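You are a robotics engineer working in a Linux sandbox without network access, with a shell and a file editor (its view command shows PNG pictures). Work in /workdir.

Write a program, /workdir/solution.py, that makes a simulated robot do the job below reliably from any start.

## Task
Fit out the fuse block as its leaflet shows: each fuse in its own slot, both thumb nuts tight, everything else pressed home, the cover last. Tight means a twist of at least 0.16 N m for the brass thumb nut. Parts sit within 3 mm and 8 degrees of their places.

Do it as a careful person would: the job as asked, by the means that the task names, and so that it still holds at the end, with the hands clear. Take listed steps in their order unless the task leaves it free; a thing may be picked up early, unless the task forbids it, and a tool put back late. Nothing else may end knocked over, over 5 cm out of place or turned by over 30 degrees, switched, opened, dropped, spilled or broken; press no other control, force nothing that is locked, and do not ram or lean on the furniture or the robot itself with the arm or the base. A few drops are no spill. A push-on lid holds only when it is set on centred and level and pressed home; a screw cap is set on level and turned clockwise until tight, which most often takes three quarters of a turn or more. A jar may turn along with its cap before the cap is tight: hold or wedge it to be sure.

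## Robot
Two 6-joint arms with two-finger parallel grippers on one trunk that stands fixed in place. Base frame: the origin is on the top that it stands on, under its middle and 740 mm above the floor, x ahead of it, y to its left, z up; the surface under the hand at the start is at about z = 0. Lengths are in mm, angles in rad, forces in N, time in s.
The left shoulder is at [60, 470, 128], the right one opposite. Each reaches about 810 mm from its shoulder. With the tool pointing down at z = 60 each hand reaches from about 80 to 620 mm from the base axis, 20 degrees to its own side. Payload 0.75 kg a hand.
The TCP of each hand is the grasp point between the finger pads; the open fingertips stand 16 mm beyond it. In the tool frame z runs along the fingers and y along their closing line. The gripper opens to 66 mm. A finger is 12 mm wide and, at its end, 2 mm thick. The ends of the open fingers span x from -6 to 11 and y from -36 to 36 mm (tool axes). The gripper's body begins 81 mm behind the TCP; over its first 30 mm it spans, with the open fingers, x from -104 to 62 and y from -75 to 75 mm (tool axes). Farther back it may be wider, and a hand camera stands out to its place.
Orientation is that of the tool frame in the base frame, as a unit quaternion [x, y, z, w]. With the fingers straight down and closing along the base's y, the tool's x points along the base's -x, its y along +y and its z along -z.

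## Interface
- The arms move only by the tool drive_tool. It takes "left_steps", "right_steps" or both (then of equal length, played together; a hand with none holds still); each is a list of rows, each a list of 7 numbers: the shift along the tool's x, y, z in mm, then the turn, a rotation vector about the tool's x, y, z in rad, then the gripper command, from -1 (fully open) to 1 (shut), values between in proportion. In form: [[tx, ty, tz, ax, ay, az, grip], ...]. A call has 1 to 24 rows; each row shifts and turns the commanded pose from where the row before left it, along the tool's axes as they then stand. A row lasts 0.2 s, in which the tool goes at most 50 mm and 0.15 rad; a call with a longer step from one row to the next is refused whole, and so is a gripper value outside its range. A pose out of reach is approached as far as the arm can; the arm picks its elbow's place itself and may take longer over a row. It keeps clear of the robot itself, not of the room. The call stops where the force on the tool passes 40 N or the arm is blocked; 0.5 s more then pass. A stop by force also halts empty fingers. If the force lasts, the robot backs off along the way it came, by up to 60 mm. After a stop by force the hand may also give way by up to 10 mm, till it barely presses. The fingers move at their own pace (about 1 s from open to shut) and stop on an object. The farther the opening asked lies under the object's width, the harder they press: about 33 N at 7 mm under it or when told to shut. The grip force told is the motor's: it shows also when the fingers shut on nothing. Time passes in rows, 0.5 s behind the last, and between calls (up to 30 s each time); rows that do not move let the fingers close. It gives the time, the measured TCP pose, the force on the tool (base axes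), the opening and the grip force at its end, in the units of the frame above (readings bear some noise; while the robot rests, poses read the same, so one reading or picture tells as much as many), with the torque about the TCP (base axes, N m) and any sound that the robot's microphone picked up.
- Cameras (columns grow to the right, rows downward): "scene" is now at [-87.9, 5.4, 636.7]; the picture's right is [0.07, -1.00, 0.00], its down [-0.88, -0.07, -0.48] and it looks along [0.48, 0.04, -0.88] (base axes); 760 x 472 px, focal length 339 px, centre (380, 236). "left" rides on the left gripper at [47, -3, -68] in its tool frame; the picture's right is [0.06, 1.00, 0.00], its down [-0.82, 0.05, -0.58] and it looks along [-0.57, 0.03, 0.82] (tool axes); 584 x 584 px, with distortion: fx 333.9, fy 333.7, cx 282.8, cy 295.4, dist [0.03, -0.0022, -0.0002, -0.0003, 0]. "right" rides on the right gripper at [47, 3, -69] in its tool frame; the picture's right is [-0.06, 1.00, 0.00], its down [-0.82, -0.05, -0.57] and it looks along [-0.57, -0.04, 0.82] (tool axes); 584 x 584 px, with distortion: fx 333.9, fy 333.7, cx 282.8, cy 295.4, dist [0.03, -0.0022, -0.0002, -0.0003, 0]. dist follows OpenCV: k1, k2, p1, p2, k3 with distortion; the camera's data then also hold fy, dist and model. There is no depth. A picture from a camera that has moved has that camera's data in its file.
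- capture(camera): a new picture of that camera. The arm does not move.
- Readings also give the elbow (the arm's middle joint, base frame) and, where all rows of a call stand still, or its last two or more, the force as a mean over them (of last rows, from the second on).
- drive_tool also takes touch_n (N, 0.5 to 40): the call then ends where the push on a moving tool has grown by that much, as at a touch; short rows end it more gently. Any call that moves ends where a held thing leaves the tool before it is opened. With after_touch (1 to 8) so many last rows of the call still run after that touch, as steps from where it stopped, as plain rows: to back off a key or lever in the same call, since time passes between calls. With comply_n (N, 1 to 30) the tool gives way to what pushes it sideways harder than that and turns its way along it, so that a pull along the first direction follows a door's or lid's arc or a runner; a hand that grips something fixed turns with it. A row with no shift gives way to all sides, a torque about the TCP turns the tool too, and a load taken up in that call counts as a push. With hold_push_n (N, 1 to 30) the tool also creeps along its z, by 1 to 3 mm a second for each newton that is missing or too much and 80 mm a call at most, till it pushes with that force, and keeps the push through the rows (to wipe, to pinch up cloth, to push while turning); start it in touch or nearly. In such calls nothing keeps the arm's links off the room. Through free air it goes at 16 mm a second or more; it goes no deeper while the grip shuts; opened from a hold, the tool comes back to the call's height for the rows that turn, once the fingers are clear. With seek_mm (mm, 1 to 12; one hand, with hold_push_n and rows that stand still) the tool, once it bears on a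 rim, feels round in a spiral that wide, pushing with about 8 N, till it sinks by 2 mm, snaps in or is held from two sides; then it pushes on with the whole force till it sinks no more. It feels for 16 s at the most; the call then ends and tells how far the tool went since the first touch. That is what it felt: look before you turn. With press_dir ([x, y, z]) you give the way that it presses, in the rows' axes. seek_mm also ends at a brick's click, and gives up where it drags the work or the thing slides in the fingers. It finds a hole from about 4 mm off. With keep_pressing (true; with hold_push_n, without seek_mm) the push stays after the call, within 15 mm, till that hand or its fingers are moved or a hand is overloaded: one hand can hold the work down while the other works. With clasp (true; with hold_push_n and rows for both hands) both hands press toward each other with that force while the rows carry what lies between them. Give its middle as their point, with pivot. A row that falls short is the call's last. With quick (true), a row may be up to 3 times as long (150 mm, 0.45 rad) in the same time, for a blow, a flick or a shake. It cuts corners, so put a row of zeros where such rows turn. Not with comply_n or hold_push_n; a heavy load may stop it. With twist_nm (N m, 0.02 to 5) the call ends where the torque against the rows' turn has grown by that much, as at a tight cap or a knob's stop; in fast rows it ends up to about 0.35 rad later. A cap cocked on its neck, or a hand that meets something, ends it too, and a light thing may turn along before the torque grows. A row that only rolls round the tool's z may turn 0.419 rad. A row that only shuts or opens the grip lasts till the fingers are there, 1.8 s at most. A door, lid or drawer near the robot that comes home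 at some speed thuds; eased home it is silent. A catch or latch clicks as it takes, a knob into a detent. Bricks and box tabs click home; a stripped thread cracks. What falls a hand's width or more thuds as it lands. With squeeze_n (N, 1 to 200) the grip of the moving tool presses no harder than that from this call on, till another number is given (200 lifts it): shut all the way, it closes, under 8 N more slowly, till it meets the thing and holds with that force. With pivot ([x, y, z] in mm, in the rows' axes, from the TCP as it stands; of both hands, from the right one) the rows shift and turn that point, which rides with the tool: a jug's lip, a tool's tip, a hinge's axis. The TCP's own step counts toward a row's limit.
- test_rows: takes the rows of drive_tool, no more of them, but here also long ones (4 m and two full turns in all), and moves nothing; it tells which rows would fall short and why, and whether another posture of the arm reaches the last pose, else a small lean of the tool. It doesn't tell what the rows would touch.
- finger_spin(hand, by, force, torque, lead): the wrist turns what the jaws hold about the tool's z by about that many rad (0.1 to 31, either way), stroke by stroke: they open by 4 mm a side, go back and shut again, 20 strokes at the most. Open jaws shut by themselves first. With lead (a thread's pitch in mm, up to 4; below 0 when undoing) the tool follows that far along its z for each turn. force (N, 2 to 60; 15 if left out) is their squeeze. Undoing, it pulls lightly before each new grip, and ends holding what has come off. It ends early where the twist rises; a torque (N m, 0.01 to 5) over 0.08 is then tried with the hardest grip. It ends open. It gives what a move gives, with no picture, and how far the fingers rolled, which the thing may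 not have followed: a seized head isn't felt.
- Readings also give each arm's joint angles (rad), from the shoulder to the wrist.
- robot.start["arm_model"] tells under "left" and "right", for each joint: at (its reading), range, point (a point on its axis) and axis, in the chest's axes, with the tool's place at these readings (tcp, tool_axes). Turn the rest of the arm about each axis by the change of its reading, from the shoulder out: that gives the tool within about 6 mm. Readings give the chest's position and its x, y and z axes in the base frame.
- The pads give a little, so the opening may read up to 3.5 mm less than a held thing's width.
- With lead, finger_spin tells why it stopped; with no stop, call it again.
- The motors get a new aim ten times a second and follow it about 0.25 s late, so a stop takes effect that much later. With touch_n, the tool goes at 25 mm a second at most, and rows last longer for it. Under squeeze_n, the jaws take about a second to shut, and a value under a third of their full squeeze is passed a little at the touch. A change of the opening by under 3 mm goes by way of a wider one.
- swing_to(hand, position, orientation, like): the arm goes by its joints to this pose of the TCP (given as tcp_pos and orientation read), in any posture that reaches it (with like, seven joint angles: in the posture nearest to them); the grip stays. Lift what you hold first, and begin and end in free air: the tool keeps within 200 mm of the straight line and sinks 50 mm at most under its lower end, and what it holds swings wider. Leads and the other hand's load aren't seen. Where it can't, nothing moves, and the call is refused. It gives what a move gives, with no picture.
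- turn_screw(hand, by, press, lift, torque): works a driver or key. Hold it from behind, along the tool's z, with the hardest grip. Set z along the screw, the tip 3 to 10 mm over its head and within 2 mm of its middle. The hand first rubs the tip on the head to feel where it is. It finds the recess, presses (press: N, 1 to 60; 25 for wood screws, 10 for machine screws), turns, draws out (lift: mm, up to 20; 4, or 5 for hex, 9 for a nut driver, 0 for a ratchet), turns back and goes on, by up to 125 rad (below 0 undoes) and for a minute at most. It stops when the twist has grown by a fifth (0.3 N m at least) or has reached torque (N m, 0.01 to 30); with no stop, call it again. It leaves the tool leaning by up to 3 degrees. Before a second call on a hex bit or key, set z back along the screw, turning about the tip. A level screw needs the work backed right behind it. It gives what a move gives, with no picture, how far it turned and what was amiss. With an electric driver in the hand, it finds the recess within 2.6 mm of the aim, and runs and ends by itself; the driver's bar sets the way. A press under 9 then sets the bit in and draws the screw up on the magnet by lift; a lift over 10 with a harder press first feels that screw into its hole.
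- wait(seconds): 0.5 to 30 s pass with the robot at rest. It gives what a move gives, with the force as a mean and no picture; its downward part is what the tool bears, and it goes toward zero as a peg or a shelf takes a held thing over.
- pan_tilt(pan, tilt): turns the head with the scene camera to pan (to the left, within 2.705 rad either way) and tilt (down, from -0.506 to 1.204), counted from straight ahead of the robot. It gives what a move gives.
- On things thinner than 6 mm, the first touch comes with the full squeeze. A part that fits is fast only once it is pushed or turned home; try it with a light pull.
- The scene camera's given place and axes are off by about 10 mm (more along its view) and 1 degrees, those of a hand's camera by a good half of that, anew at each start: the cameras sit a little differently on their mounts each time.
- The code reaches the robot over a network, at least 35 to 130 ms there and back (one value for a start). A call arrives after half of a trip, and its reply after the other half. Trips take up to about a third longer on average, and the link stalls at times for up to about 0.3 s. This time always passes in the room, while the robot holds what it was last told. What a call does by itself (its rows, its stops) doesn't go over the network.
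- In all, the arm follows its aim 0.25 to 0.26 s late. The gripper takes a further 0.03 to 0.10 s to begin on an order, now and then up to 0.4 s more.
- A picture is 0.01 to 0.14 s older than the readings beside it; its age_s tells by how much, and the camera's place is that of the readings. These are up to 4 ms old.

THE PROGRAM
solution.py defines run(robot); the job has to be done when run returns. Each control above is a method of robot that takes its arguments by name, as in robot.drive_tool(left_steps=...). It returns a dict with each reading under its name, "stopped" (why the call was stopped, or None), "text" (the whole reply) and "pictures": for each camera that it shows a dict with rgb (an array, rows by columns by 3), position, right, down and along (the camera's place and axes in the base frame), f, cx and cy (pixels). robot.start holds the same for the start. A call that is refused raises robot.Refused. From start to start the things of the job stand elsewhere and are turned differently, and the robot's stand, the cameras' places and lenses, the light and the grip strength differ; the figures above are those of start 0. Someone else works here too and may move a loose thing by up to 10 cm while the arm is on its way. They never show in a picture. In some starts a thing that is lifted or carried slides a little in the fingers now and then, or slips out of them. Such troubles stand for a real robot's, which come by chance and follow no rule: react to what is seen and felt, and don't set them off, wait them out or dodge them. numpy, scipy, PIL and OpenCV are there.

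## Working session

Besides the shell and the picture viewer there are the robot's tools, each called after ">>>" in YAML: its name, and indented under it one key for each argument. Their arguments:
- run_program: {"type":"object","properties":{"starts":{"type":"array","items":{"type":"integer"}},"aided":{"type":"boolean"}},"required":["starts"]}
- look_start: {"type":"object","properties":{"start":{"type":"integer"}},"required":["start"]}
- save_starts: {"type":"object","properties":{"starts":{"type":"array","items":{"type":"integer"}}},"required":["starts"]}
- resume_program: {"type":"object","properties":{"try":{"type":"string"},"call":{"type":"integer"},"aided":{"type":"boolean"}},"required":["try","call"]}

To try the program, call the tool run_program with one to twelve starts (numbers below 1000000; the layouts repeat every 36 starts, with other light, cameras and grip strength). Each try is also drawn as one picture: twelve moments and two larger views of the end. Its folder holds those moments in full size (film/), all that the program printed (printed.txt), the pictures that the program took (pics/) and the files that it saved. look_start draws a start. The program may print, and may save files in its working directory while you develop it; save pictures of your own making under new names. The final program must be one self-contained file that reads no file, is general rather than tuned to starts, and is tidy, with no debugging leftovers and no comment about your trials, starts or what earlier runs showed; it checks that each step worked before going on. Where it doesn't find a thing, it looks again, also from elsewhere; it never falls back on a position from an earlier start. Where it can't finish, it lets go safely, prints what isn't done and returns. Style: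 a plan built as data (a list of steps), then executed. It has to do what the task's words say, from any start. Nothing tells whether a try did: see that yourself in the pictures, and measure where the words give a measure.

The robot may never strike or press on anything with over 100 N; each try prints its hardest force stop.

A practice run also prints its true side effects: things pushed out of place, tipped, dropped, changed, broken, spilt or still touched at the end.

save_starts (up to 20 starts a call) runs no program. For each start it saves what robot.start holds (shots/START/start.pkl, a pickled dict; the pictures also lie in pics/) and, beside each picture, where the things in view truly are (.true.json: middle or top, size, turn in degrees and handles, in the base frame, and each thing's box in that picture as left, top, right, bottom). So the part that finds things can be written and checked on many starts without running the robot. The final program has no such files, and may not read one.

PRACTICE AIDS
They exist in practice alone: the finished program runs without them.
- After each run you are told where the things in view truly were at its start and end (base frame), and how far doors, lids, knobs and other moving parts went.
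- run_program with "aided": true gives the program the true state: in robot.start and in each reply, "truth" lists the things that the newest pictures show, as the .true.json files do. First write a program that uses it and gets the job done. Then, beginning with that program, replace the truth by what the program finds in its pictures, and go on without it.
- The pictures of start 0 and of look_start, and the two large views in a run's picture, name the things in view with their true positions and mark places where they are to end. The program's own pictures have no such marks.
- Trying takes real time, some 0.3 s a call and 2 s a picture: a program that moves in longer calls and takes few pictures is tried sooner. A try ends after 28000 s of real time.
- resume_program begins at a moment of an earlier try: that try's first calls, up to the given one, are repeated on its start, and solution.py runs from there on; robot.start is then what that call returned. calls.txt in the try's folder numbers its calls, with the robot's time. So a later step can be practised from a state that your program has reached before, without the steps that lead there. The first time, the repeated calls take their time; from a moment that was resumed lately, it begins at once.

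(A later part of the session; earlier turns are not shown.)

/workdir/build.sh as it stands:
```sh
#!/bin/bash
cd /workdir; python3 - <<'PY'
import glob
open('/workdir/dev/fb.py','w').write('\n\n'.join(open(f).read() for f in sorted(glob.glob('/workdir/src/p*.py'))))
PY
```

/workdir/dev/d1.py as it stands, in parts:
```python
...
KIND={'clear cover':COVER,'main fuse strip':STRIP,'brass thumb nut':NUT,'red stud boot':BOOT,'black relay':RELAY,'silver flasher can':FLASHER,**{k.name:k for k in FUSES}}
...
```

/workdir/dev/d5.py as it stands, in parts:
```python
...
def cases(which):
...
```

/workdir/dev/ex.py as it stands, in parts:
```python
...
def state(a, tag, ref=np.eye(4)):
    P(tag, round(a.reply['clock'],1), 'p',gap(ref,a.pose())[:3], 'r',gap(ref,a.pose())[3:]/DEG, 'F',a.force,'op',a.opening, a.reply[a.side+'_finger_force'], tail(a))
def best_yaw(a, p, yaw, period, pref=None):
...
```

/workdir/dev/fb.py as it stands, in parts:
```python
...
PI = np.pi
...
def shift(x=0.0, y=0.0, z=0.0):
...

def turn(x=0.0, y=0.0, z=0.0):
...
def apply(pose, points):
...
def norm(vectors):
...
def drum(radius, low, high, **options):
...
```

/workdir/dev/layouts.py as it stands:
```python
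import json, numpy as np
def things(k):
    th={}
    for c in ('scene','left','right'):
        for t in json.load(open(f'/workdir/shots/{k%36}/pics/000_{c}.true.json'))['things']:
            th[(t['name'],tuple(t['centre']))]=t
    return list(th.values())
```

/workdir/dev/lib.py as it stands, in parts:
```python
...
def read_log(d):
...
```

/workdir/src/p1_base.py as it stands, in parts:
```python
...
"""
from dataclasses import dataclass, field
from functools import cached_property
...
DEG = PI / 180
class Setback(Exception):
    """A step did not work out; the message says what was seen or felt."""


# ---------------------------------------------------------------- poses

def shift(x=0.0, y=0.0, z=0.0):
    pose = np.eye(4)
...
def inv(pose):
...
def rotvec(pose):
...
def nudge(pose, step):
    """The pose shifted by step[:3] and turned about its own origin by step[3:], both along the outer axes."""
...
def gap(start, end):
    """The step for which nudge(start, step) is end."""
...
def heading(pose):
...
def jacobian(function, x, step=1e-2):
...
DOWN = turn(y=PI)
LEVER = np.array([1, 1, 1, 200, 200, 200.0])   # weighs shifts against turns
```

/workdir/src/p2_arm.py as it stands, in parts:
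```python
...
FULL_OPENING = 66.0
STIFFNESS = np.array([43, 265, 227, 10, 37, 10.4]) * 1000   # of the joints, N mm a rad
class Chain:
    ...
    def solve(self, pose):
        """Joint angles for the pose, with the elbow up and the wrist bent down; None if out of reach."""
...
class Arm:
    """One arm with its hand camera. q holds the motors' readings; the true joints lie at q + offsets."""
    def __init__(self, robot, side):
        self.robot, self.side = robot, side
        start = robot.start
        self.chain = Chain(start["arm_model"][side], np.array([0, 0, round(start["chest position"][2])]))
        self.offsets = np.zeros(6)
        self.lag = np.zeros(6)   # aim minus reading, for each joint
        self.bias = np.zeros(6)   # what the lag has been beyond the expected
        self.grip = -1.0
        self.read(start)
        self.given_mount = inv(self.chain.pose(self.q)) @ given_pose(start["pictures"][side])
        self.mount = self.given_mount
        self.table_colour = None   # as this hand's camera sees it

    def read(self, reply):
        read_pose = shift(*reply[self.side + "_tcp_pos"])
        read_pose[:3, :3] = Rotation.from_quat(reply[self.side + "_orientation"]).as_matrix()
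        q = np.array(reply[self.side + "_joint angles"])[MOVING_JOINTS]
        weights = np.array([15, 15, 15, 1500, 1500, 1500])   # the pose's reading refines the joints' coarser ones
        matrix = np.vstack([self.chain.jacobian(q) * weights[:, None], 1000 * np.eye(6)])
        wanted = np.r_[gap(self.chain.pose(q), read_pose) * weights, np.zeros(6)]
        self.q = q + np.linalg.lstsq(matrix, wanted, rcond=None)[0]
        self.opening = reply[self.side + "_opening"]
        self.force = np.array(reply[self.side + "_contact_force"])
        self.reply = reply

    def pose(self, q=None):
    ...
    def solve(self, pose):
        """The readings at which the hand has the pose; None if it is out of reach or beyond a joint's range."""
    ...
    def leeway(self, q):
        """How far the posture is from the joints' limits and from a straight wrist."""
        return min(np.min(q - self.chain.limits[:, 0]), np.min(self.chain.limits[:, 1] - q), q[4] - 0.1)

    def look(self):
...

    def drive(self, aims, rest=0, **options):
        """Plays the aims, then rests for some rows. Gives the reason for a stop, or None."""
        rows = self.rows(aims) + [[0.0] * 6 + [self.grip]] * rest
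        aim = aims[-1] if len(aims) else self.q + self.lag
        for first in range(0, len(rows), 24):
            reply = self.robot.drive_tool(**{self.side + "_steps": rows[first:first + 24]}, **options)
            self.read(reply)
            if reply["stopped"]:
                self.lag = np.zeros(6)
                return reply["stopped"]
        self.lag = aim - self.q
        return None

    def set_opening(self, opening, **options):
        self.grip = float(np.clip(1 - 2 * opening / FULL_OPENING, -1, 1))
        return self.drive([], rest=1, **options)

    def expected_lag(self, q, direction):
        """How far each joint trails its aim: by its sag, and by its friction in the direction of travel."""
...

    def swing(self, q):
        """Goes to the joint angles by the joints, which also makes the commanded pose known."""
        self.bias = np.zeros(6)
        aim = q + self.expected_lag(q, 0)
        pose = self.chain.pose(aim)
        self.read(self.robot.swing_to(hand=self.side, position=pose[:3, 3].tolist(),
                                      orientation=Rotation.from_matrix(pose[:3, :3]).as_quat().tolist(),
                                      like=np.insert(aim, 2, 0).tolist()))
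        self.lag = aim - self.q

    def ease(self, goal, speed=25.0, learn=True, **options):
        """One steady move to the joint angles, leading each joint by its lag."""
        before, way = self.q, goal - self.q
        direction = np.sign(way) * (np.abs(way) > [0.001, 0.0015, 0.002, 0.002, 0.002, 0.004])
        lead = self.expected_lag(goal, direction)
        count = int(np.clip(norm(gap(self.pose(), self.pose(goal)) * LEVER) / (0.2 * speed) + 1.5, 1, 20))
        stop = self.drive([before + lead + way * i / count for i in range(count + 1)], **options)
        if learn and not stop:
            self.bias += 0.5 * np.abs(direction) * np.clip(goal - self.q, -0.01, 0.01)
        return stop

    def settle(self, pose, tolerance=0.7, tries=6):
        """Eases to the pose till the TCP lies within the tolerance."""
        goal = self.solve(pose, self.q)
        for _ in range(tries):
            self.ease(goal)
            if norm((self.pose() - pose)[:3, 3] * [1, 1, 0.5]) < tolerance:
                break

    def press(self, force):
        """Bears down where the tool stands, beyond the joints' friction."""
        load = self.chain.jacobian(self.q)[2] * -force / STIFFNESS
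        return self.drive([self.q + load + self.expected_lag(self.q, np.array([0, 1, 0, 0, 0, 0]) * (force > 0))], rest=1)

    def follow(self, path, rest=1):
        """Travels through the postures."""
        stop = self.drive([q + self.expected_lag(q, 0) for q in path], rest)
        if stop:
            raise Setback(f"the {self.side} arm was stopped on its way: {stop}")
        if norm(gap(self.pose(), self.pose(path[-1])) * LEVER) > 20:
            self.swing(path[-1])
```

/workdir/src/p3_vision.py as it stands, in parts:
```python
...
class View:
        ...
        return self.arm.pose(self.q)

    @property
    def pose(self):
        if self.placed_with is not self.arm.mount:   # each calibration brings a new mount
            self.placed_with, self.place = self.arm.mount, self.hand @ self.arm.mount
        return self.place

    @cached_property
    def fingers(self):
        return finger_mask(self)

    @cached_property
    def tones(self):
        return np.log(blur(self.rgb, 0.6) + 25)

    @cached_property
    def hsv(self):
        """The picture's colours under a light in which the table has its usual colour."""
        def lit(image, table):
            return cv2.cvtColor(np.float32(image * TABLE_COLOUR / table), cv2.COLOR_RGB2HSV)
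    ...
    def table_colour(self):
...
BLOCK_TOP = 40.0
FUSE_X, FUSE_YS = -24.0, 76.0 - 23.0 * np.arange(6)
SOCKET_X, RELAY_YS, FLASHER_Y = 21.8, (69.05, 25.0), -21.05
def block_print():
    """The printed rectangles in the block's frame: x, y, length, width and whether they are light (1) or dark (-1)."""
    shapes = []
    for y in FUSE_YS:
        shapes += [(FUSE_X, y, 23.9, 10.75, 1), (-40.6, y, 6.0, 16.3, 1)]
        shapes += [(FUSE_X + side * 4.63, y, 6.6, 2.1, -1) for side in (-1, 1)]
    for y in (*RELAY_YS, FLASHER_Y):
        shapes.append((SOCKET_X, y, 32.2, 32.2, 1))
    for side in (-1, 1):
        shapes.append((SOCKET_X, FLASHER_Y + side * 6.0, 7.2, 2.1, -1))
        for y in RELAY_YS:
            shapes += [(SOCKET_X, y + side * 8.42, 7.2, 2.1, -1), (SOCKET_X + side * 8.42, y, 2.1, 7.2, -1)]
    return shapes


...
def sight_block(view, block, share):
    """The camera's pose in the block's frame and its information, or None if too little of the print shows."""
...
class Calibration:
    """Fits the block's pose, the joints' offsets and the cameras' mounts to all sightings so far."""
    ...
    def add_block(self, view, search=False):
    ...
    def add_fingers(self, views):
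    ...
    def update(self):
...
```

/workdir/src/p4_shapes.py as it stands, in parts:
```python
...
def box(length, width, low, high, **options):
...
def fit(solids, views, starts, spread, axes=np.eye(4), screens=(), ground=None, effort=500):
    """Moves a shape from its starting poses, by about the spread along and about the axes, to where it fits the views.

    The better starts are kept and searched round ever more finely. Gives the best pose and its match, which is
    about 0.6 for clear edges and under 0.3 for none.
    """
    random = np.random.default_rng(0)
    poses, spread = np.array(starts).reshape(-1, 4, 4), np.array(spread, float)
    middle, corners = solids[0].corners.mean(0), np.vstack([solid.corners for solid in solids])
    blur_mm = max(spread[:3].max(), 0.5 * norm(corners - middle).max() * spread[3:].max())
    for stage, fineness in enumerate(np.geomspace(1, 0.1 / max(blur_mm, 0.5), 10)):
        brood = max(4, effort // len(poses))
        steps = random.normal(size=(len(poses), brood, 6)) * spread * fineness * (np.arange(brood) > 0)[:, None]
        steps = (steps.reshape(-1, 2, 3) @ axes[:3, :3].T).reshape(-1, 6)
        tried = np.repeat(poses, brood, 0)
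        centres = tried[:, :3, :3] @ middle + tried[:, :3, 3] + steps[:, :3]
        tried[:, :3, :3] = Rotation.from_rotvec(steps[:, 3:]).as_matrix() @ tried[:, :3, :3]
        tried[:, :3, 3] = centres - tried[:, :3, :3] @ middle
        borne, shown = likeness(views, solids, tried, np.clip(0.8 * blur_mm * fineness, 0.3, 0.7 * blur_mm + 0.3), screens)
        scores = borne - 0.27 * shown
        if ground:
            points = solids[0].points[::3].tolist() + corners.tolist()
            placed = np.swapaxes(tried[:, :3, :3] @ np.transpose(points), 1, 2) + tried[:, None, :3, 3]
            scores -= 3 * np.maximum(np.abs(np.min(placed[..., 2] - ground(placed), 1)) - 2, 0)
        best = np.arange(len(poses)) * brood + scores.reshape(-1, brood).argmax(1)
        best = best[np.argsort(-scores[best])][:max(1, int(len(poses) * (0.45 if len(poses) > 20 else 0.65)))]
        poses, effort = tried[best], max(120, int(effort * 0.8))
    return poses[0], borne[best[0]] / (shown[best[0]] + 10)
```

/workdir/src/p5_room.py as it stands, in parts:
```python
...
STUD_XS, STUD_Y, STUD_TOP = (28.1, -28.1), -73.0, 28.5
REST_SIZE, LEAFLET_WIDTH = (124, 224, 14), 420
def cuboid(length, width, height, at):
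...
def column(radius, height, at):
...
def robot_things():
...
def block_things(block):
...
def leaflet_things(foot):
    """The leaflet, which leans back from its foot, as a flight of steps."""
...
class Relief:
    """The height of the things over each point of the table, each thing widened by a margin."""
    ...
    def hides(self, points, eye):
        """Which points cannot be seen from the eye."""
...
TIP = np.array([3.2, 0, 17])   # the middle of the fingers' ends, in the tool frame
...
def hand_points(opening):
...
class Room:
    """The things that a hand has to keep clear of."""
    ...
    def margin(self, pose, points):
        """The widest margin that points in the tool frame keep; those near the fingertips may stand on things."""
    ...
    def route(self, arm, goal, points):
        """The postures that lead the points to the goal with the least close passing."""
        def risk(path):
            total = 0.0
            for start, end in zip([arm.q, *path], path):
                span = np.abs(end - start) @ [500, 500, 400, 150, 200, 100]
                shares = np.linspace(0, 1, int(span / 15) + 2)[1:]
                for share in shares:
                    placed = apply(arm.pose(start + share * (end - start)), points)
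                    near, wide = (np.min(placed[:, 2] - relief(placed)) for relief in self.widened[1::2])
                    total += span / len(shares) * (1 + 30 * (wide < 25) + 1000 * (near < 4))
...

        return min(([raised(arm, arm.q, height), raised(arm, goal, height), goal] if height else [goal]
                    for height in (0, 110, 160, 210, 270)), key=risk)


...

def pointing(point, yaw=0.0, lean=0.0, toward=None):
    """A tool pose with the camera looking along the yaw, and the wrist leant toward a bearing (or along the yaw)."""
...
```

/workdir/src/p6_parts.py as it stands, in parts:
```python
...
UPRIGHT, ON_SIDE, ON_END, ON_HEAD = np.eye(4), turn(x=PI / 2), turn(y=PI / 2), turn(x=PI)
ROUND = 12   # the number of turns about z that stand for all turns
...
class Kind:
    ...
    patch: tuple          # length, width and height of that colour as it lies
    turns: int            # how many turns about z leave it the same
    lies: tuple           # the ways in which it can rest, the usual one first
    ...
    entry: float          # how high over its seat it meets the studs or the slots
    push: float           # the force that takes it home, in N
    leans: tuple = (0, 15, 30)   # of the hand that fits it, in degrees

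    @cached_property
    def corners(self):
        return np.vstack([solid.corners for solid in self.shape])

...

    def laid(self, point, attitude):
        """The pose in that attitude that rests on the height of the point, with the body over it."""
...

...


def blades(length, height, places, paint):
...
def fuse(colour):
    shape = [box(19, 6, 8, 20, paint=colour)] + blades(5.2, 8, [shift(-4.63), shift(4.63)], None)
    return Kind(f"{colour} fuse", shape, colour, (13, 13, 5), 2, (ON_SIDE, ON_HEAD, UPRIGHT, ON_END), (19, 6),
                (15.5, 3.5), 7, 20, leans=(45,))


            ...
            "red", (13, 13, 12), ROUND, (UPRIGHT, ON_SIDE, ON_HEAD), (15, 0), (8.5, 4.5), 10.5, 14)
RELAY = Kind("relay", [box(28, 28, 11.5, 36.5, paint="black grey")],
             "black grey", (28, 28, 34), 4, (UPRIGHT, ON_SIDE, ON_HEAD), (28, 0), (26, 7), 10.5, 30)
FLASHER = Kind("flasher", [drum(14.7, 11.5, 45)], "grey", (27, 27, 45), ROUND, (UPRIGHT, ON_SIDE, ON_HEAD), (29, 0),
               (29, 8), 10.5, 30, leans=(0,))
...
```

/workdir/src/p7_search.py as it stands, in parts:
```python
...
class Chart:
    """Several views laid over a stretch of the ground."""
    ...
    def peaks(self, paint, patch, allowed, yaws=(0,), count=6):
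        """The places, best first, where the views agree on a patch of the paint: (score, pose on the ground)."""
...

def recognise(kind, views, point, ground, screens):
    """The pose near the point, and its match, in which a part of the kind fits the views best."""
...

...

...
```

View /workdir/view/a.png

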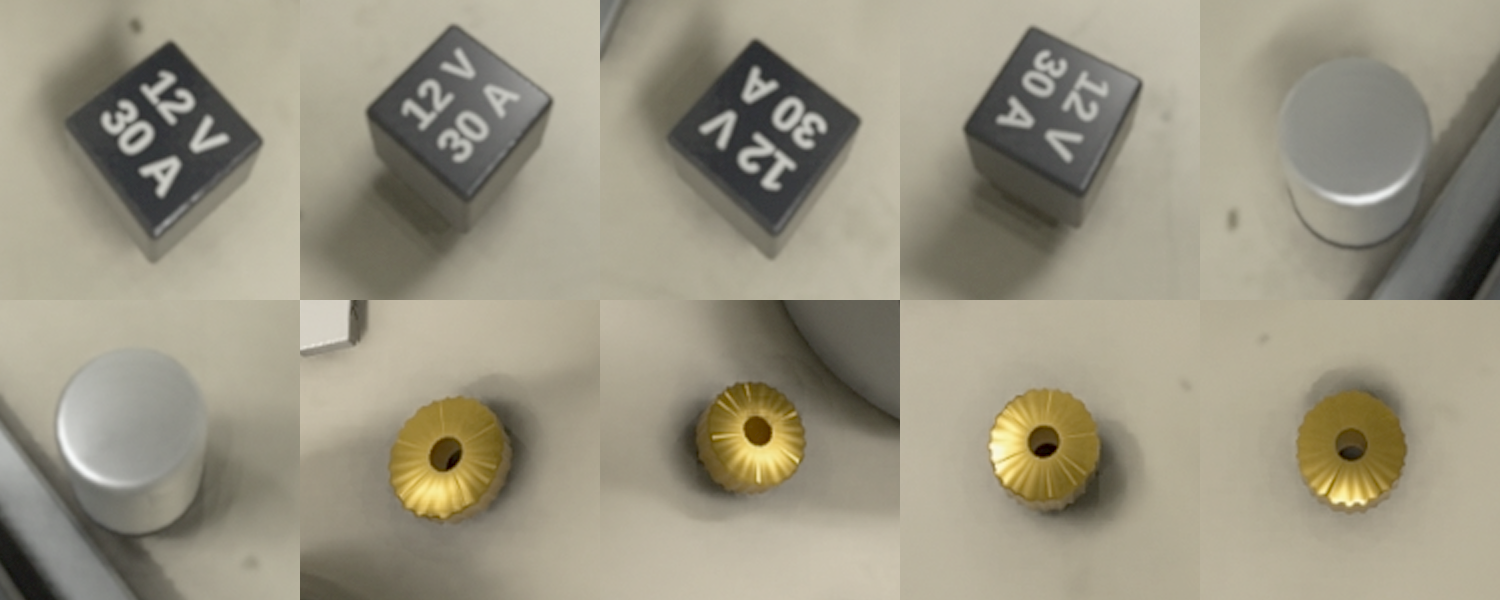

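```bash
cd /workdir; python3 - <<'E'
import re
def sub(f,a,b):
    s=open(f).read(); assert a in s,(f,a); open(f,'w').write(s.replace(a,b))
sub('src/p4_shapes.py',"points = solids[0].points[::3].tolist() + corners.tolist()","points = np.vstack([solids[0].points[::3], corners, np.zeros(3)])")
sub('src/p4_shapes.py',"np.transpose(points)","points.T")
sub('src/p6_parts.py',"return np.vstack([solid.corners for solid in self.shape])","return np.vstack([solid.corners for solid in self.shape] + [np.zeros(3)])")
sub('src/p6_parts.py','''[box(28, 28, 11.5, 36.5, paint="black grey")],''','''[box(28, 28, 11.5, 36.5, paint="black grey"),
                       *blades(6.3, 11.5, [turn(z=i * PI / 2) @ shift(y=8.42) for i in range(4)], None)],''')
sub('src/p2_arm.py',"self.solve(pose, self.q)","self.solve(pose)")
s=open('src/p7_search.py').read()
s=s[:s.index('def recognise')]+'''def recognise(kind, views, point, ground, screens, any_way=False):
    """The pose near the point in which a part of the kind, lying as usual or in any way, fits best, and its match."""
    random = np.random.default_rng(0)
    lies, count, tilt = (kind.lies[:1] + kind.lies, 600, 0.35) if any_way else (kind.lies[:1], 40, 0)
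    starts = []
    for i in range(count):
        spot = point + random.normal(size=3) * 2.5
        attitude = turn(*random.normal(size=2) * tilt * (i % 3 > 0)) @ turn(z=2 * PI * i / count) @ lies[i % len(lies)]
        starts.append(kind.laid(np.r_[spot[:2], ground(spot)], attitude))
    spread = [2, 2, 2, 0.2, 0.2, 0.2] if any_way else [2.5, 2.5, 1, 0, 0, 0.1]
    return fit(kind.shape, views, starts, spread, screens=screens, ground=ground, effort=4000 if any_way else 500)
'''
open('src/p7_search.py','w').write(s)
E
./build.sh; cd dev; cat > e2.py <<'E'
from d5 import *
import collections
R=collections.defaultdict(list)
RIV={'black relay':[FLASHER],'silver flasher can':[RELAY],'brass thumb nut':[]}
for s,t,vs,ground,screens in cases('all'):
    if t['name'] not in RIV: continue
    c=np.array(t['centre'][:2]); ch=Chart(vs,ground,c-60,c+60)
    for k in [KIND[t['name']]]+RIV.get(t['name'],[]):
        pk=[(sc,p) for sc,p in ch.peaks(k.paint,k.patch,ch.points[...,2]<15) if norm(p[:2,3]-c)<20]
        key=(k.name,t['name'])
        if not pk: R[key].append('none'); continue
        p1,m1=recognise(k,vs,pk[0][1][:3,3],ground,screens)
        R[key].append('%.2f/%.2f'%(pk[0][0],m1)+('z%.0f'%(apply(p1,k.corners)[:,2].min()) if k is KIND[t['name']] else ''))
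for k,v in sorted(R.items()): print(k,*v)
print(np.array(lib.read_log('/workdir/runs/024_start0')[0][3]['arm_model']['left']['range']))
E
time timeout 500 python3 e2.py
```

```text
('flasher', 'black relay') 0.29/0.42 0.26/0.40 0.25/0.41 0.09/0.42 0.18/0.36 0.15/0.38 0.14/0.38 0.17/0.36 0.18/0.36 none 0.29/0.36 0.14/0.36 0.22/0.38 0.24/0.39 0.30/0.39 0.18/0.32 0.47/0.39 0.18/0.39 0.16/0.36 0.37/0.34
('flasher', 'silver flasher can') 0.77/0.43z-2 0.64/0.55z-2 0.86/0.40z-2 0.81/0.39z-2 0.82/0.52z-1 0.86/0.54z-1 0.81/0.44z-2 0.83/0.50z-3 0.73/0.44z-2 0.86/0.43z-3
('relay', 'black relay') 0.68/0.52z-1 0.69/0.52z-1 0.68/0.47z-2 0.41/0.47z-0 0.77/0.56z-1 0.61/0.50z-1 0.78/0.65z-2 0.76/0.63z-1 0.75/0.71z-2 none 0.69/0.56z-1 0.66/0.63z-0 0.76/0.57z-2 0.68/0.44z-1 0.68/0.60z-1 0.76/0.65z-2 0.71/0.64z-0 0.77/0.52z-2 0.78/0.54z-0 none
('relay', 'silver flasher can') 0.57/0.24 0.37/0.21 0.76/0.20 0.77/0.23 0.76/0.24 0.72/0.22 0.72/0.20 0.76/0.21 0.59/0.24 0.72/0.20
('thumb nut', 'brass thumb nut') 0.85/0.69z-0 0.83/0.60z-0 0.73/0.65z0 0.75/0.64z-2 0.78/0.65z-1 0.86/0.66z-1 0.81/0.65z-1 0.82/0.65z-0 0.85/0.62z-1 0.74/0.57z-1 0.83/0.62z-0 0.85/0.63z0 0.86/0.66z-0 0.84/0.68z-0 0.84/0.59z0 0.83/0.63z-1 0.81/0.56z-1 0.81/0.55z-1 0.85/0.60z-1 0.85/0.59z-1
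[[-3.05  3.05]
 [-1.82  1.22]
 [ 0.    0.  ]
 [ 0.03  3.11]
 [-3.05  3.05]
 [-1.83  2.2 ]
 [-3.05  3.05]]
real	0m20.358s
user	0m28.929s
sys	0m0.198s
```

```bash
cd /workdir/dev; python3 - <<'E'
from layouts import *
seen=set()
for t in things(0):
    if t['name'] not in seen: print(t); seen.add(t['name'])
E
cat ../runs/017_start0/solution.py | head -50; cut -c1-200 ../runs/017_start0/out.txt | head -30
```

```text
{'name': 'main fuse strip', 'centre': [224.0, -387.0, 7.0], 'size': [18.0, 76.0, 14.0], 'yaw': 156.0, 'tilt': 0, 'foot_top_z': [0.0, 14.0]}
{'name': 'orange fuse', 'centre': [356.0, 230.0, 3.0], 'size': [6.0, 19.0, 20.0], 'yaw': 151.0, 'tilt': 90, 'foot_top_z': [0.0, 6.0]}
{'name': 'red fuse', 'centre': [162.0, 361.0, 3.0], 'size': [6.0, 19.0, 20.0], 'yaw': -107.0, 'tilt': 90, 'foot_top_z': [0.0, 6.0]}
{'name': 'blue fuse', 'centre': [213.0, 140.0, 8.0], 'size': [6.0, 19.0, 20.0], 'yaw': -90.0, 'tilt': 90, 'foot_top_z': [0.0, 16.0]}
{'name': 'yellow fuse', 'centre': [333.0, 156.0, 3.0], 'size': [6.0, 19.0, 20.0], 'yaw': 33.0, 'tilt': 90, 'foot_top_z': [0.0, 6.0]}
{'name': 'white fuse', 'centre': [105.0, -23.0, 3.0], 'size': [6.0, 19.0, 20.0], 'yaw': -91.0, 'tilt': 90, 'foot_top_z': [0.0, 6.0]}
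{'name': 'green fuse', 'centre': [273.0, 469.0, 3.0], 'size': [6.0, 19.0, 20.0], 'yaw': 39.0, 'tilt': 90, 'foot_top_z': [0.0, 6.0]}
{'name': 'black relay', 'centre': [128.0, 239.0, 18.0], 'size': [28.0, 28.0, 36.0], 'yaw': 149.0, 'tilt': 0, 'foot_top_z': [0.0, 37.0]}
{'name': 'silver flasher can', 'centre': [334.0, 73.0, 22.0], 'size': [30.0, 30.0, 45.0], 'yaw': 156.0, 'tilt': 0, 'foot_top_z': [0.0, 45.0], 'box': [548, 89, 587, 143]}
{'name': 'brass thumb nut', 'centre': [63.0, -55.0, 7.0], 'size': [24.0, 24.0, 13.0], 'yaw': 157.0, 'tilt': 0, 'foot_top_z': [0.0, 13.0]}
{'name': 'red stud boot', 'centre': [286.0, -296.0, 7.0], 'size': [15.0, 15.0, 15.0], 'yaw': 138.0, 'tilt': 0, 'foot_top_z': [0.0, 15.0], 'box': [49, 68, 80, 93]}
{'name': 'clear cover', 'centre': [391.0, -120.0, 48.0], 'size': [197.0, 117.0, 95.0], 'yaw': 78.0, 'tilt': 0, 'foot_top_z': [0.0, 95.0], 'box': [171, 112, 476, 314]}
{'name': 'fuse rest', 'centre': [270.0, 305.0, 7.0], 'size': [224.0, 124.0, 14.0], 'yaw': -90.0, 'tilt': 0, 'foot_top_z': [0.0, 14.0]}
import sys; sys.path.insert(0, '/workdir/dev')
from ex import *
import fb
def run(robot):
    rb, L, R, cal = cached(robot,'016_start0')
    solids=fixtures(cal.block); a=L
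    p=shift(120.66,240,0)@turn(z=149.6*DEG)
    yaw=best_yaw(a,p[:3,3]+[0,0,34],heading(p)/DEG,90)
    T=O(p[:3,3]+[0,0,34],yaw)@shift(-3.2)
    grab(a,T,50)
    held=inv(O([0,0,34])@shift(-3.2))
    jump(a,shift(z=100)@T)
    place=cal.block@shift(SOCKET_X,RELAY_YS[0],-11.5)@turn(z=-PI/2)
    jump(a,shift(z=70)@place@inv(held))
    a.swing(a.solve(shift(z=30)@place@inv(held),a.q))
    a.ease(a.solve(place@shift(0,3,16)@inv(held),a.q),15)
    a.sink(7); a.press(5); pstate(a,'touch',held,place)
    z=(inv(place)@a.pose()@held)[2,3]; held=held@shift(z=11.5-z); a.look()
    for off,push in (((2,0),5),((0,2),5),((-2.5,0),5),((0,-2),5),((2,2),8),((-2,2),8),((1.5,-1.5),8),((-3,-2),8),((2,0),30)):
        a.swing(a.solve(place@shift(*off,26)@inv(held),a.q))
        a.ease(a.solve(place@shift(*off,15)@inv(held),a.q),15)
        a.ease(a.solve(place@shift(*off,10.5)@inv(held),a.q),10,learn=False); pstate(a,'on %s'%(off,),held,place)
        a.drive([],2,hold_push_n=push,seek_mm=4); pstate(a,'  seek',held,place)
    a.look()
over 11.4 p [-0.1  -0.51 26.61] r [-0.27  0.01 -0.05] F [0.6 0.3 1.2] op 49.9 0.0 []
down 14.5 p [ 0.71  0.44 -0.43] r [ 0.04 -0.2  -0.22] F [-0.1  1.3  0.4] op 49.9 0.1 []
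shut 16.7 p [ 0.2   1.27 -1.05] r [ 0.44  0.01 -0.21] F [ 0.1  0.2 -1.1] op 26.7 33.1 []
touch 16 26.1 p [-0.1   2.52 11.16] r [-0.19  0.38 -0.29] F [-1.2  1.7  6.4] op 26.7 []
on (2, 0) 20 30.1 p [ 2.64 -0.54 11.67] r [ 0.07 -0.33 -0.  ] F [-0.2  0.7  3. ] op 26.7 []
  seek 21 47.0 p [ 3.23  1.03 11.8 ] r [ 0.46 -0.24  0.32] F [ 2.2 -3.2  5.9] op 26.7 ['the left tool went since the first touch: [1.6, -0.5, 0.0]']
on (0, 2) 24 50.9 p [ 0.4   3.26 11.8 ] r [ 0.1  -0.24 -0.17] F [-0.1 -0.4  5.3] op 26.7 []
  seek 25 64.1 p [-2.05 -0.13  6.12] r [ 0.19  0.28 -0.34] F [ 0.1 -0.4  5. ] op 26.7 ['the left tool went since the first touch: [-3.4, 2.1, -5.6]', 'stopped in row 2 (left hand): it sank and bears a
on (-2.5, 0) 28 68.0 p [-2.36  0.73 11.47] r [ 0.04 -0.02  0.16] F [0.1 0.7 1.4] op 26.7 []
  seek 29 85.7 p [-2.46 -0.05  5.59] r [-1.02 -0.12 -0.38] F [-5.7 -2.3  8.1] op 26.7 ['the left tool went since the first touch: [0.7, 0.0, -3.7]']
on (0, -2) 32 89.6 p [ 1.35 -2.05 11.62] r [ 0.25 -0.16  0.13] F [1.1 0.5 5.2] op 26.7 []
  seek 33 102.0 p [-2.   -0.1   6.58] r [-0.79  1.14 -0.56] F [0.  0.9 4. ] op 26.7 ['the left tool went since the first touch: [2.7, 2.5, -5.1]', 'stopped in row 2 (left hand): it sank and bears agai
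on (2, 2) 36 105.7 p [ 2.42  1.8  11.79] r [ 0.12 -0.13 -0.15] F [ 0.2 -0.7  0.7] op 26.7 []
  seek 37 122.9 p [ 3.04  4.49 11.39] r [-0.12 -0.15 -0.47] F [-1.9  1.9  9.4] op 26.7 ['the left tool went since the first touch: [2.5, -0.1, -0.1]']
on (-2, 2) 40 126.8 p [-1.85  1.66 11.45] r [ 0.09 -0.01 -0.13] F [-0.4 -0.3  3.4] op 26.7 []
  seek 41 134.7 p [-1.99  0.03  6.02] r [ 0.97 -0.92  0.02] F [-0.2  0.8  2.2] op 26.7 ['the left tool went since the first touch: [-2.3, 0.7, -5.6]', 'stopped in row 2 (left hand): it sank and bears 
on (1.5, -1.5) 44 138.7 p [ 1.79 -0.73 11.66] r [ 0.12  0.06 -0.18] F [ 0.9 -2.2  4.3] op 26.7 []
  seek 45 155.9 p [-1.78 -0.14  5.6 ] r [ 0.03 -0.33 -0.05] F [-2.4  3.6 10.1] op 26.7 ['the left tool went since the first touch: [0.5, 4.4, -5.9]']
on (-3, -2) 48 159.6 p [-4.5  -2.   11.58] r [ 0.11  0.39 -0.2 ] F [0.2 0.9 2.6] op 26.7 []
  seek 49 164.2 p [-1.86 -0.29  6.3 ] r [ 0.54 -0.47 -0.18] F [0.3 0.2 2.9] op 26.7 ['the left tool went since the first touch: [1.4, -1.5, -5.3]', 'stopped in row 2 (left hand): it sank and bears aga
on (2, 0) 52 168.3 p [ 1.94 -0.28 11.43] r [ 0.1  -0.04 -0.15] F [-1.2  0.   8.6] op 26.7 []
  seek 53 180.8 p [-1.24 -0.16  0.73] r [ 0.22 -1.24 -0.15] F [ 0.3  0.4 -2.6] op 26.7 ['the left tool went since the first touch: [0.2, 4.0, -10.6]', 'heard: snap', 'stopped in row 2 (left hand): it 
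```

```bash
cd /workdir; ls src; tail -14 src/p7_search.py; grep -n "solve(pose" src/p2_arm.py; grep -n "RELAY = " -A3 src/p6_parts.py; python3 - <<'E'
import sys; sys.path.insert(0,'dev')
import lib
for d in ('017','020','023'):
    for n,name,kw,r in lib.read_log(f'runs/{d}_start0'):
        if r.get('stopped') or 'heard' in r.get('text',''): print(d,n,name,repr(r['stopped']),[k for k in r if 'heard' in k or 'sound' in k], r.get('heard'))
E
```

```text
p1_base.py
p2_arm.py
p3_vision.py
p4_shapes.py
p5_room.py
p6_parts.py
p7_search.py
        return found


def recognise(kind, views, point, ground, screens, any_way=False):
    """The pose near the point in which a part of the kind, lying as usual or in any way, fits best, and its match."""
    random = np.random.default_rng(0)
    lies, count, tilt = (kind.lies[:1] + kind.lies, 600, 0.35) if any_way else (kind.lies[:1], 40, 0)
    starts = []
    for i in range(count):
        spot = point + random.normal(size=3) * 2.5
        attitude = turn(*random.normal(size=2) * tilt * (i % 3 > 0)) @ turn(z=2 * PI * i / count) @ lies[i % len(lies)]
        starts.append(kind.laid(np.r_[spot[:2], ground(spot)], attitude))
    spread = [2, 2, 2, 0.2, 0.2, 0.2] if any_way else [2.5, 2.5, 1, 0, 0, 0.1]
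    return fit(kind.shape, views, starts, spread, screens=screens, ground=ground, effort=4000 if any_way else 500)
87:        q = self.chain.solve(pose)
159:        goal = self.solve(pose)
55:RELAY = Kind("relay", [box(28, 28, 11.5, 36.5, paint="black grey"),
56-                       *blades(6.3, 11.5, [turn(z=i * PI / 2) @ shift(y=8.42) for i in range(4)], None)],
57-             "black grey", (28, 28, 34), 4, (UPRIGHT, ON_SIDE, ON_HEAD), (28, 0), (26, 7), 10.5, 30)
58-FLASHER = Kind("flasher", [drum(14.7, 11.5, 45)], "grey", (27, 27, 45), ROUND, (UPRIGHT, ON_SIDE, ON_HEAD), (29, 0),
017 25 drive_tool 'stopped in row 2 (left hand): it sank and bears again, or is held from two sides; the commanded pose is now the measured one' [] None
017 33 drive_tool 'stopped in row 2 (left hand): it sank and bears again, or is held from two sides; the commanded pose is now the measured one' [] None
017 41 drive_tool 'stopped in row 2 (left hand): it sank and bears again, or is held from two sides; the commanded pose is now the measured one' [] None
017 49 drive_tool 'stopped in row 2 (left hand): it sank and bears again, or is held from two sides; the commanded pose is now the measured one' [] None
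017 53 drive_tool 'stopped in row 2 (left hand): it sank and bears again, or is held from two sides; the commanded pose is now the measured one' ['heard'] snap
020 21 drive_tool 'stopped in row 8 (right hand): the torque grew by the amount asked; the commanded pose is now the measured one' [] None
023 45 drive_tool 'stopped in row 2 (left hand): it sank and bears again, or is held from two sides; the commanded pose is now the measured one' ['heard'] snap
023 100 drive_tool 'stopped in row 2 (left hand): it sank and bears again, or is held from two sides; the commanded pose is now the measured one' ['heard'] snap
023 151 drive_tool 'stopped in row 2 (left hand): it sank and bears again, or is held from two sides; the commanded pose is now the measured one' ['heard'] snap
```

```bash
cd /workdir; python3 - <<'E'
def sub(f,a,b):
    s=open(f).read(); assert a in s,(f,a); open(f,'w').write(s.replace(a,b))
f='src/p2_arm.py'
sub(f,"""        self.grip = -1.0
        self.read(start)""","""        self.grip = -1.0
        self.sounds = ""   # all that was heard since this was last emptied
        self.read(start)""")
sub(f,"""        self.force = np.array(reply[self.side + "_contact_force"])
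""","""        self.twist = np.dot(reply[self.side + "_torque"], -read_pose[:3, 2])   # against a roll about the tool's z
        self.sounds += str(reply.get("heard", ""))
""")
sub(f,'''        """How far the posture is from the joints' limits and from a straight wrist."""
        return min(np.min(q - self.chain.limits[:, 0]), np.min(self.chain.limits[:, 1] - q), q[4] - 0.1)
''','''        """How far the posture is from the joints' limits, from a folded elbow and from a straight wrist."""
        return min(np.min(q - self.chain.limits[:, 0]), np.min(self.chain.limits[:, 1] - q), 2.65 - q[2], q[4] - 0.1)

    def nearest(self, pose):
        """The readings for the pose, which is drawn toward the middle of the arm's range till it is in reach."""
        outward = (pose[:3, 3] - self.chain.shoulder) * [1, 1, 0]
        for pull in np.linspace(0, 350 - norm(outward), 20):
            q = self.solve(shift(*outward / norm(outward) * pull) @ pose)
            if q is not None:
                return q
        return None
''')
s=open(f).read()
s=s[:s.index("    def swing(self, q):")]+'''    def swing(self, q):
        """Goes to the joint angles by the joints, which also makes the commanded pose known."""
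        self.bias = np.zeros(6)
        aim = q + self.expected_lag(q, 0)
        pose = self.chain.pose(aim)
        try:
            self.read(self.robot.swing_to(hand=self.side, position=pose[:3, 3].tolist(),
                                          orientation=Rotation.from_matrix(pose[:3, :3]).as_quat().tolist(),
                                          like=np.insert(aim, 2, 0).tolist()))
            self.lag = aim - self.q
        except self.robot.Refused:
            self.lag = self.expected_lag(self.q, 0)

    def move(self, pose, speed=25.0, learn=True):
        """One steady move to the pose, leading each joint by its lag."""
        goal = self.nearest(pose)
        if goal is None or np.abs(goal - self.q).max() > 1:
            raise Setback(f"the {self.side} arm is at the end of its range")
        before, way = self.q, goal - self.q
        direction = np.sign(way) * (np.abs(way) > [0.001, 0.0015, 0.002, 0.002, 0.002, 0.004])
        lead = self.expected_lag(goal, direction)
        count = int(np.clip(norm(gap(self.pose(), pose) * LEVER) / (0.2 * speed) + 1.5, 1, 20))
        self.check(self.drive([before + lead + way * i / count for i in range(count + 1)]))
        if learn:
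            self.bias += 0.5 * np.abs(direction) * np.clip(goal - self.q, -0.01, 0.01)

    def rise(self, height):
        self.move(shift(z=height) @ self.pose(), 70, learn=False)

    def miss(self, pose):
        return norm((self.pose() - pose)[:3, 3] * [1, 1, 0.5])

    def settle(self, pose, tolerance=0.8, tries=5):
        """Moves to the pose till the TCP lies within the tolerance."""
        for _ in range(tries):
            self.move(pose)
            if self.miss(pose) < tolerance:
                break

    def press(self, force):
        """Bears down where the tool stands, beyond the joints' friction."""
        load = self.chain.jacobian(self.q)[2] * -force / STIFFNESS
        self.drive([self.q + load + self.expected_lag(self.q, np.array([0, 1, 0, 0, 0, 0]) * (force > 0))], rest=1)

    def seek(self, force, width):
        """Feels round for a hole below, and pushes into it."""
        if not self.drive([], 2, hold_push_n=force, seek_mm=width, press_dir=(-self.pose()[2, :3]).tolist()):
            self.swing(self.q)

    def roll(self, angle, step, **options):
        """Rolls the tool about its z in rows of that step. Gives the reason for a stop, or None."""
        count = int(np.ceil(abs(angle) / step))
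        aim = self.q + self.lag + np.eye(6)[5] * angle * self.chain.sense
        return self.play([[0.0] * 5 + [float(angle / count), self.grip]] * count, aim, **options)

    def follow(self, path, rest=1):
        """Travels through the postures."""
        self.bias = np.zeros(6)
        self.check(self.drive([q + self.expected_lag(q, 0) for q in path], rest))
        if norm(gap(self.pose(), self.pose(path[-1])) * LEVER) > 20:
            note("fell short", self.side, gap(self.pose(), self.pose(path[-1])), path[-1])  #DBG
            self.swing(path[-1])

    def check(self, stop):
        if stop:
            raise Setback(f"the {self.side} arm {stop.split(';')[0]}")
'''
a=s.index("    def drive(self, aims"); b=s.index("    def set_opening")
s=s[:a]+'''    def drive(self, aims, rest=0, **options):
        """Goes through the aims, then rests for some rows. Gives the reason for a stop, or None."""
        rows = self.rows(aims) + [[0.0] * 6 + [self.grip]] * rest
        return self.play(rows, aims[-1] if len(aims) else self.q + self.lag, **options)

    def play(self, rows, aim, **options):
        for first in range(0, len(rows), 24):
            reply = self.robot.drive_tool(**{self.side + "_steps": rows[first:first + 24]}, **options)
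            self.read(reply)
            if reply["stopped"]:
                self.lag = np.zeros(6)
                return reply["stopped"]
        self.lag = aim - self.q
        return None

'''+s[b:]
s=s.replace("        self.reply = reply\n","        self.reply = reply  #DBG\n")
open(f,'w').write(s)

f='src/p5_room.py'
s=open(f).read()
a=s.index("        return min(([raised"); b=s.index("def pointing")
s=s[:a]+'''        def raised(q, height):
            lifted = arm.nearest(shift(z=max(0, height - arm.pose(q)[2, 3])) @ arm.pose(q))
            return q if lifted is None or abs(lifted[5] - q[5]) > 1.5 else lifted

        paths = [[goal]] + [[raised(arm.q, height), raised(goal, height), goal] for height in (110, 160, 210, 270)]
        start, end = paths[3][:2]
        aside = arm.solve(pointing([270, 0.6 * arm.chain.shoulder[1], 250]))
        paths.append([start, np.r_[aside[:5], start[5]], np.r_[aside[:5], end[5]], end, goal])
        return min(paths, key=risk)


'''+s[b:]
open(f,'w').write(s)

f='src/p6_parts.py'
s=open(f).read()
s=s.replace("""    turns: int  ""","""    sure: float           # the match from which a fit to pictures is taken for it
    turns: int  """)
s=s.replace("""    push: float           # the force that takes it home, in N
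    leans: tuple = (0, 15, 30)   # of the hand that fits it, in degrees
""","""    push: float           # the force that snaps it home, in N (0: it only rests there)
    lean: float = 30      # how far the hand may lean to fit it, in degrees
""")
s=s.replace("""    def laid(self""","""    @cached_property
    def radius(self):
        return norm(self.corners[:, :2]).max()

    def laid(self""")
a=s.index('    return Kind(f"{colour} fuse"')
s=s[:a]+'''    return Kind(f"{colour} fuse", shape, colour, (13, 13, 5), 0.4, 2, (ON_SIDE, ON_HEAD, UPRIGHT, ON_END), (19, 6),
                (15.5, 3.5), 7, 20, lean=45)


STRIP = Kind("main fuse strip", [box(24, 18, 0, 14, paint="purple"), box(76, 16, 0, 1.6, paint="copper"),
                                 *(drum(4, 1.6, 1.7, at=shift(x)) for x in STUD_XS)],
             "purple", (20, 20, 12), 0.4, 2, (UPRIGHT, ON_HEAD, ON_SIDE), (0, 18), (8, 4.5), 26, 0)
NUT = Kind("thumb nut", [drum(11.8, 4, 13, paint="brass"), drum(3.2, 13, 13.1)],
           "brass", (22, 22, 12), 0.44, ROUND, (UPRIGHT, ON_HEAD, ON_SIDE), (23, 0), (8.5, 4.5), 19, 0)
BOOT = Kind("stud boot", [drum(7.5, 0, 15, taper=0.83, paint="red")],
            "red", (13, 13, 12), 0.59, ROUND, (UPRIGHT, ON_SIDE, ON_HEAD), (15, 0), (8.5, 4.5), 10.5, 15)
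RELAY = Kind("relay", [box(28, 28, 11, 36.3, paint="black grey"),
                       *blades(6.3, 11, [turn(z=i * PI / 2) @ shift(y=8.42) for i in range(4)], None)],
             "black grey", (28, 28, 34), 0.35, 4, (UPRIGHT, ON_SIDE, ON_HEAD), (28, 0), (26, 7), 10.5, 30)
FLASHER = Kind("flasher", [drum(14.7, 11, 44.5)],
               "grey", (27, 27, 45), 0.33, ROUND, (UPRIGHT, ON_SIDE, ON_HEAD), (29, 0), (29, 8), 10.5, 30, lean=0)
COVER = Kind("cover", [box(54.5, 12.8, 70.5, 95, paint="black"), box(197, 117, 0, 70.5)],
             "black", (54, 13, 92), 0.45, 2, (UPRIGHT,), (54.5, 13), (83, 9), 26, 22)
FUSES = [fuse(colour) for colour in ("red", "yellow", "orange", "green", "blue", "white")]
FLASHER_BLADES = blades(6.3, 11, [shift(y=-6), shift(y=6)], "brass")
'''
open(f,'w').write(s)

f='src/p7_search.py'
s=open(f).read()
s+='''

def identify(kind, views, point, ground, screens):
    """The pose of a part of the kind near the point, or None if there is none."""
    pose, match = recognise(kind, views, point, ground, screens)
    note("level", kind.name, pose[:3, 3], match)  #DBG
    if match < min(kind.sure + 0.2, 0.62) and len(kind.lies) > 1:
        other, other_match = recognise(kind, views, point, ground, screens, any_way=True)
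        note("free", other[:3, 3], other[2, :3], other_match)  #DBG
        if other_match - 0.1 > match or match < kind.sure:
            pose, match = other, other_match - 0.1
    if match < kind.sure:
        return None
    if kind.turns == ROUND:
        pose = pose @ turn(z=np.arctan2(-pose[2, 0], pose[2, 1]))   # its x level, for the fingers to close along
    corners = apply(pose, kind.corners)
    return shift(z=np.clip(np.max(ground(corners) - corners[:, 2]), -3, 3) * (np.ptp(ground(corners)) == 0)) @ pose
'''
open(f,'w').write(s)
E
cat > src/p8_bench.py <<'E'
# ---------------------------------------------------------------- what is known of the table, and how to learn more

# Poses of the left hand, mirrored for the right: x, y, z, then yaw, pitch and roll in degrees.
PARKED = (330, 420, 280, 0, 0, 0)
OVER_BLOCK = ((30, 0, 190, 0, 10, 0), (10, 10, 150, -80, 0, 0), (0, -10, 140, 80, 10, 0), (0, 30, 130, 0, 15, -20),
              (0, 30, 130, -90, -30, 0))
OVER_TABLE = ((200, 60, 280, 0, 30, 0), (400, 140, 280, 45, 30, 0), (380, 380, 280, 20, 25, 0),
              (410, 380, 280, -90, 30, 0), (130, 440, 250, -90, 25, 0))
TABLE = ((-60, -640), (700, 640))


def mirrored(arm, x, y, z, yaw, pitch, roll):
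    side = np.sign(arm.chain.shoulder[1])
    return shift(x, side * y, z) @ turn(z=side * yaw * DEG) @ turn(y=pitch * DEG) @ turn(x=side * roll * DEG) @ DOWN


def apart(a, b):
    return norm((a - b)[..., :2])


@dataclass(eq=False)
class Hint:
    """A patch of colour that may be a part."""
    kind: Kind
    score: float
    point: np.ndarray


class Bench:
    """The arms, the things on the table, and the looks that find them."""

    def __init__(self, robot, kinds):
        self.arms = [Arm(robot, side) for side in ("left", "right")]
        self.calibration = Calibration(self.arms)
        self.fixed = robot_things()
        self.loose = list(kinds)   # the parts that are yet to be fitted
        self.cover = None          # its pose while it stands on the table
        self.hints = []
        self.strays = set()        # the kinds that may have come to lie on the block

    @property
    def block(self):
        return self.calibration.block

    @property
    def screens(self):
        return [box(108, 190, 8 - BLOCK_TOP, 0, at=self.block)]

    def room(self, hints=True):
        things = self.fixed + (COVER.things(self.cover) if self.cover is not None else [])
        for hint in self.hints:
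            if hints and hint.score > 0.5 and hint.kind is not COVER and hint.point[2] < BLOCK_TOP:
                things.append(column(0.75 * hint.kind.patch[0], hint.point[2] + hint.kind.patch[2] + 2, shift(*hint.point[:2])))
        return Room(things)

    def forget(self, kind, pose):
        """Takes a part that is about to be picked up out of the obstacles."""
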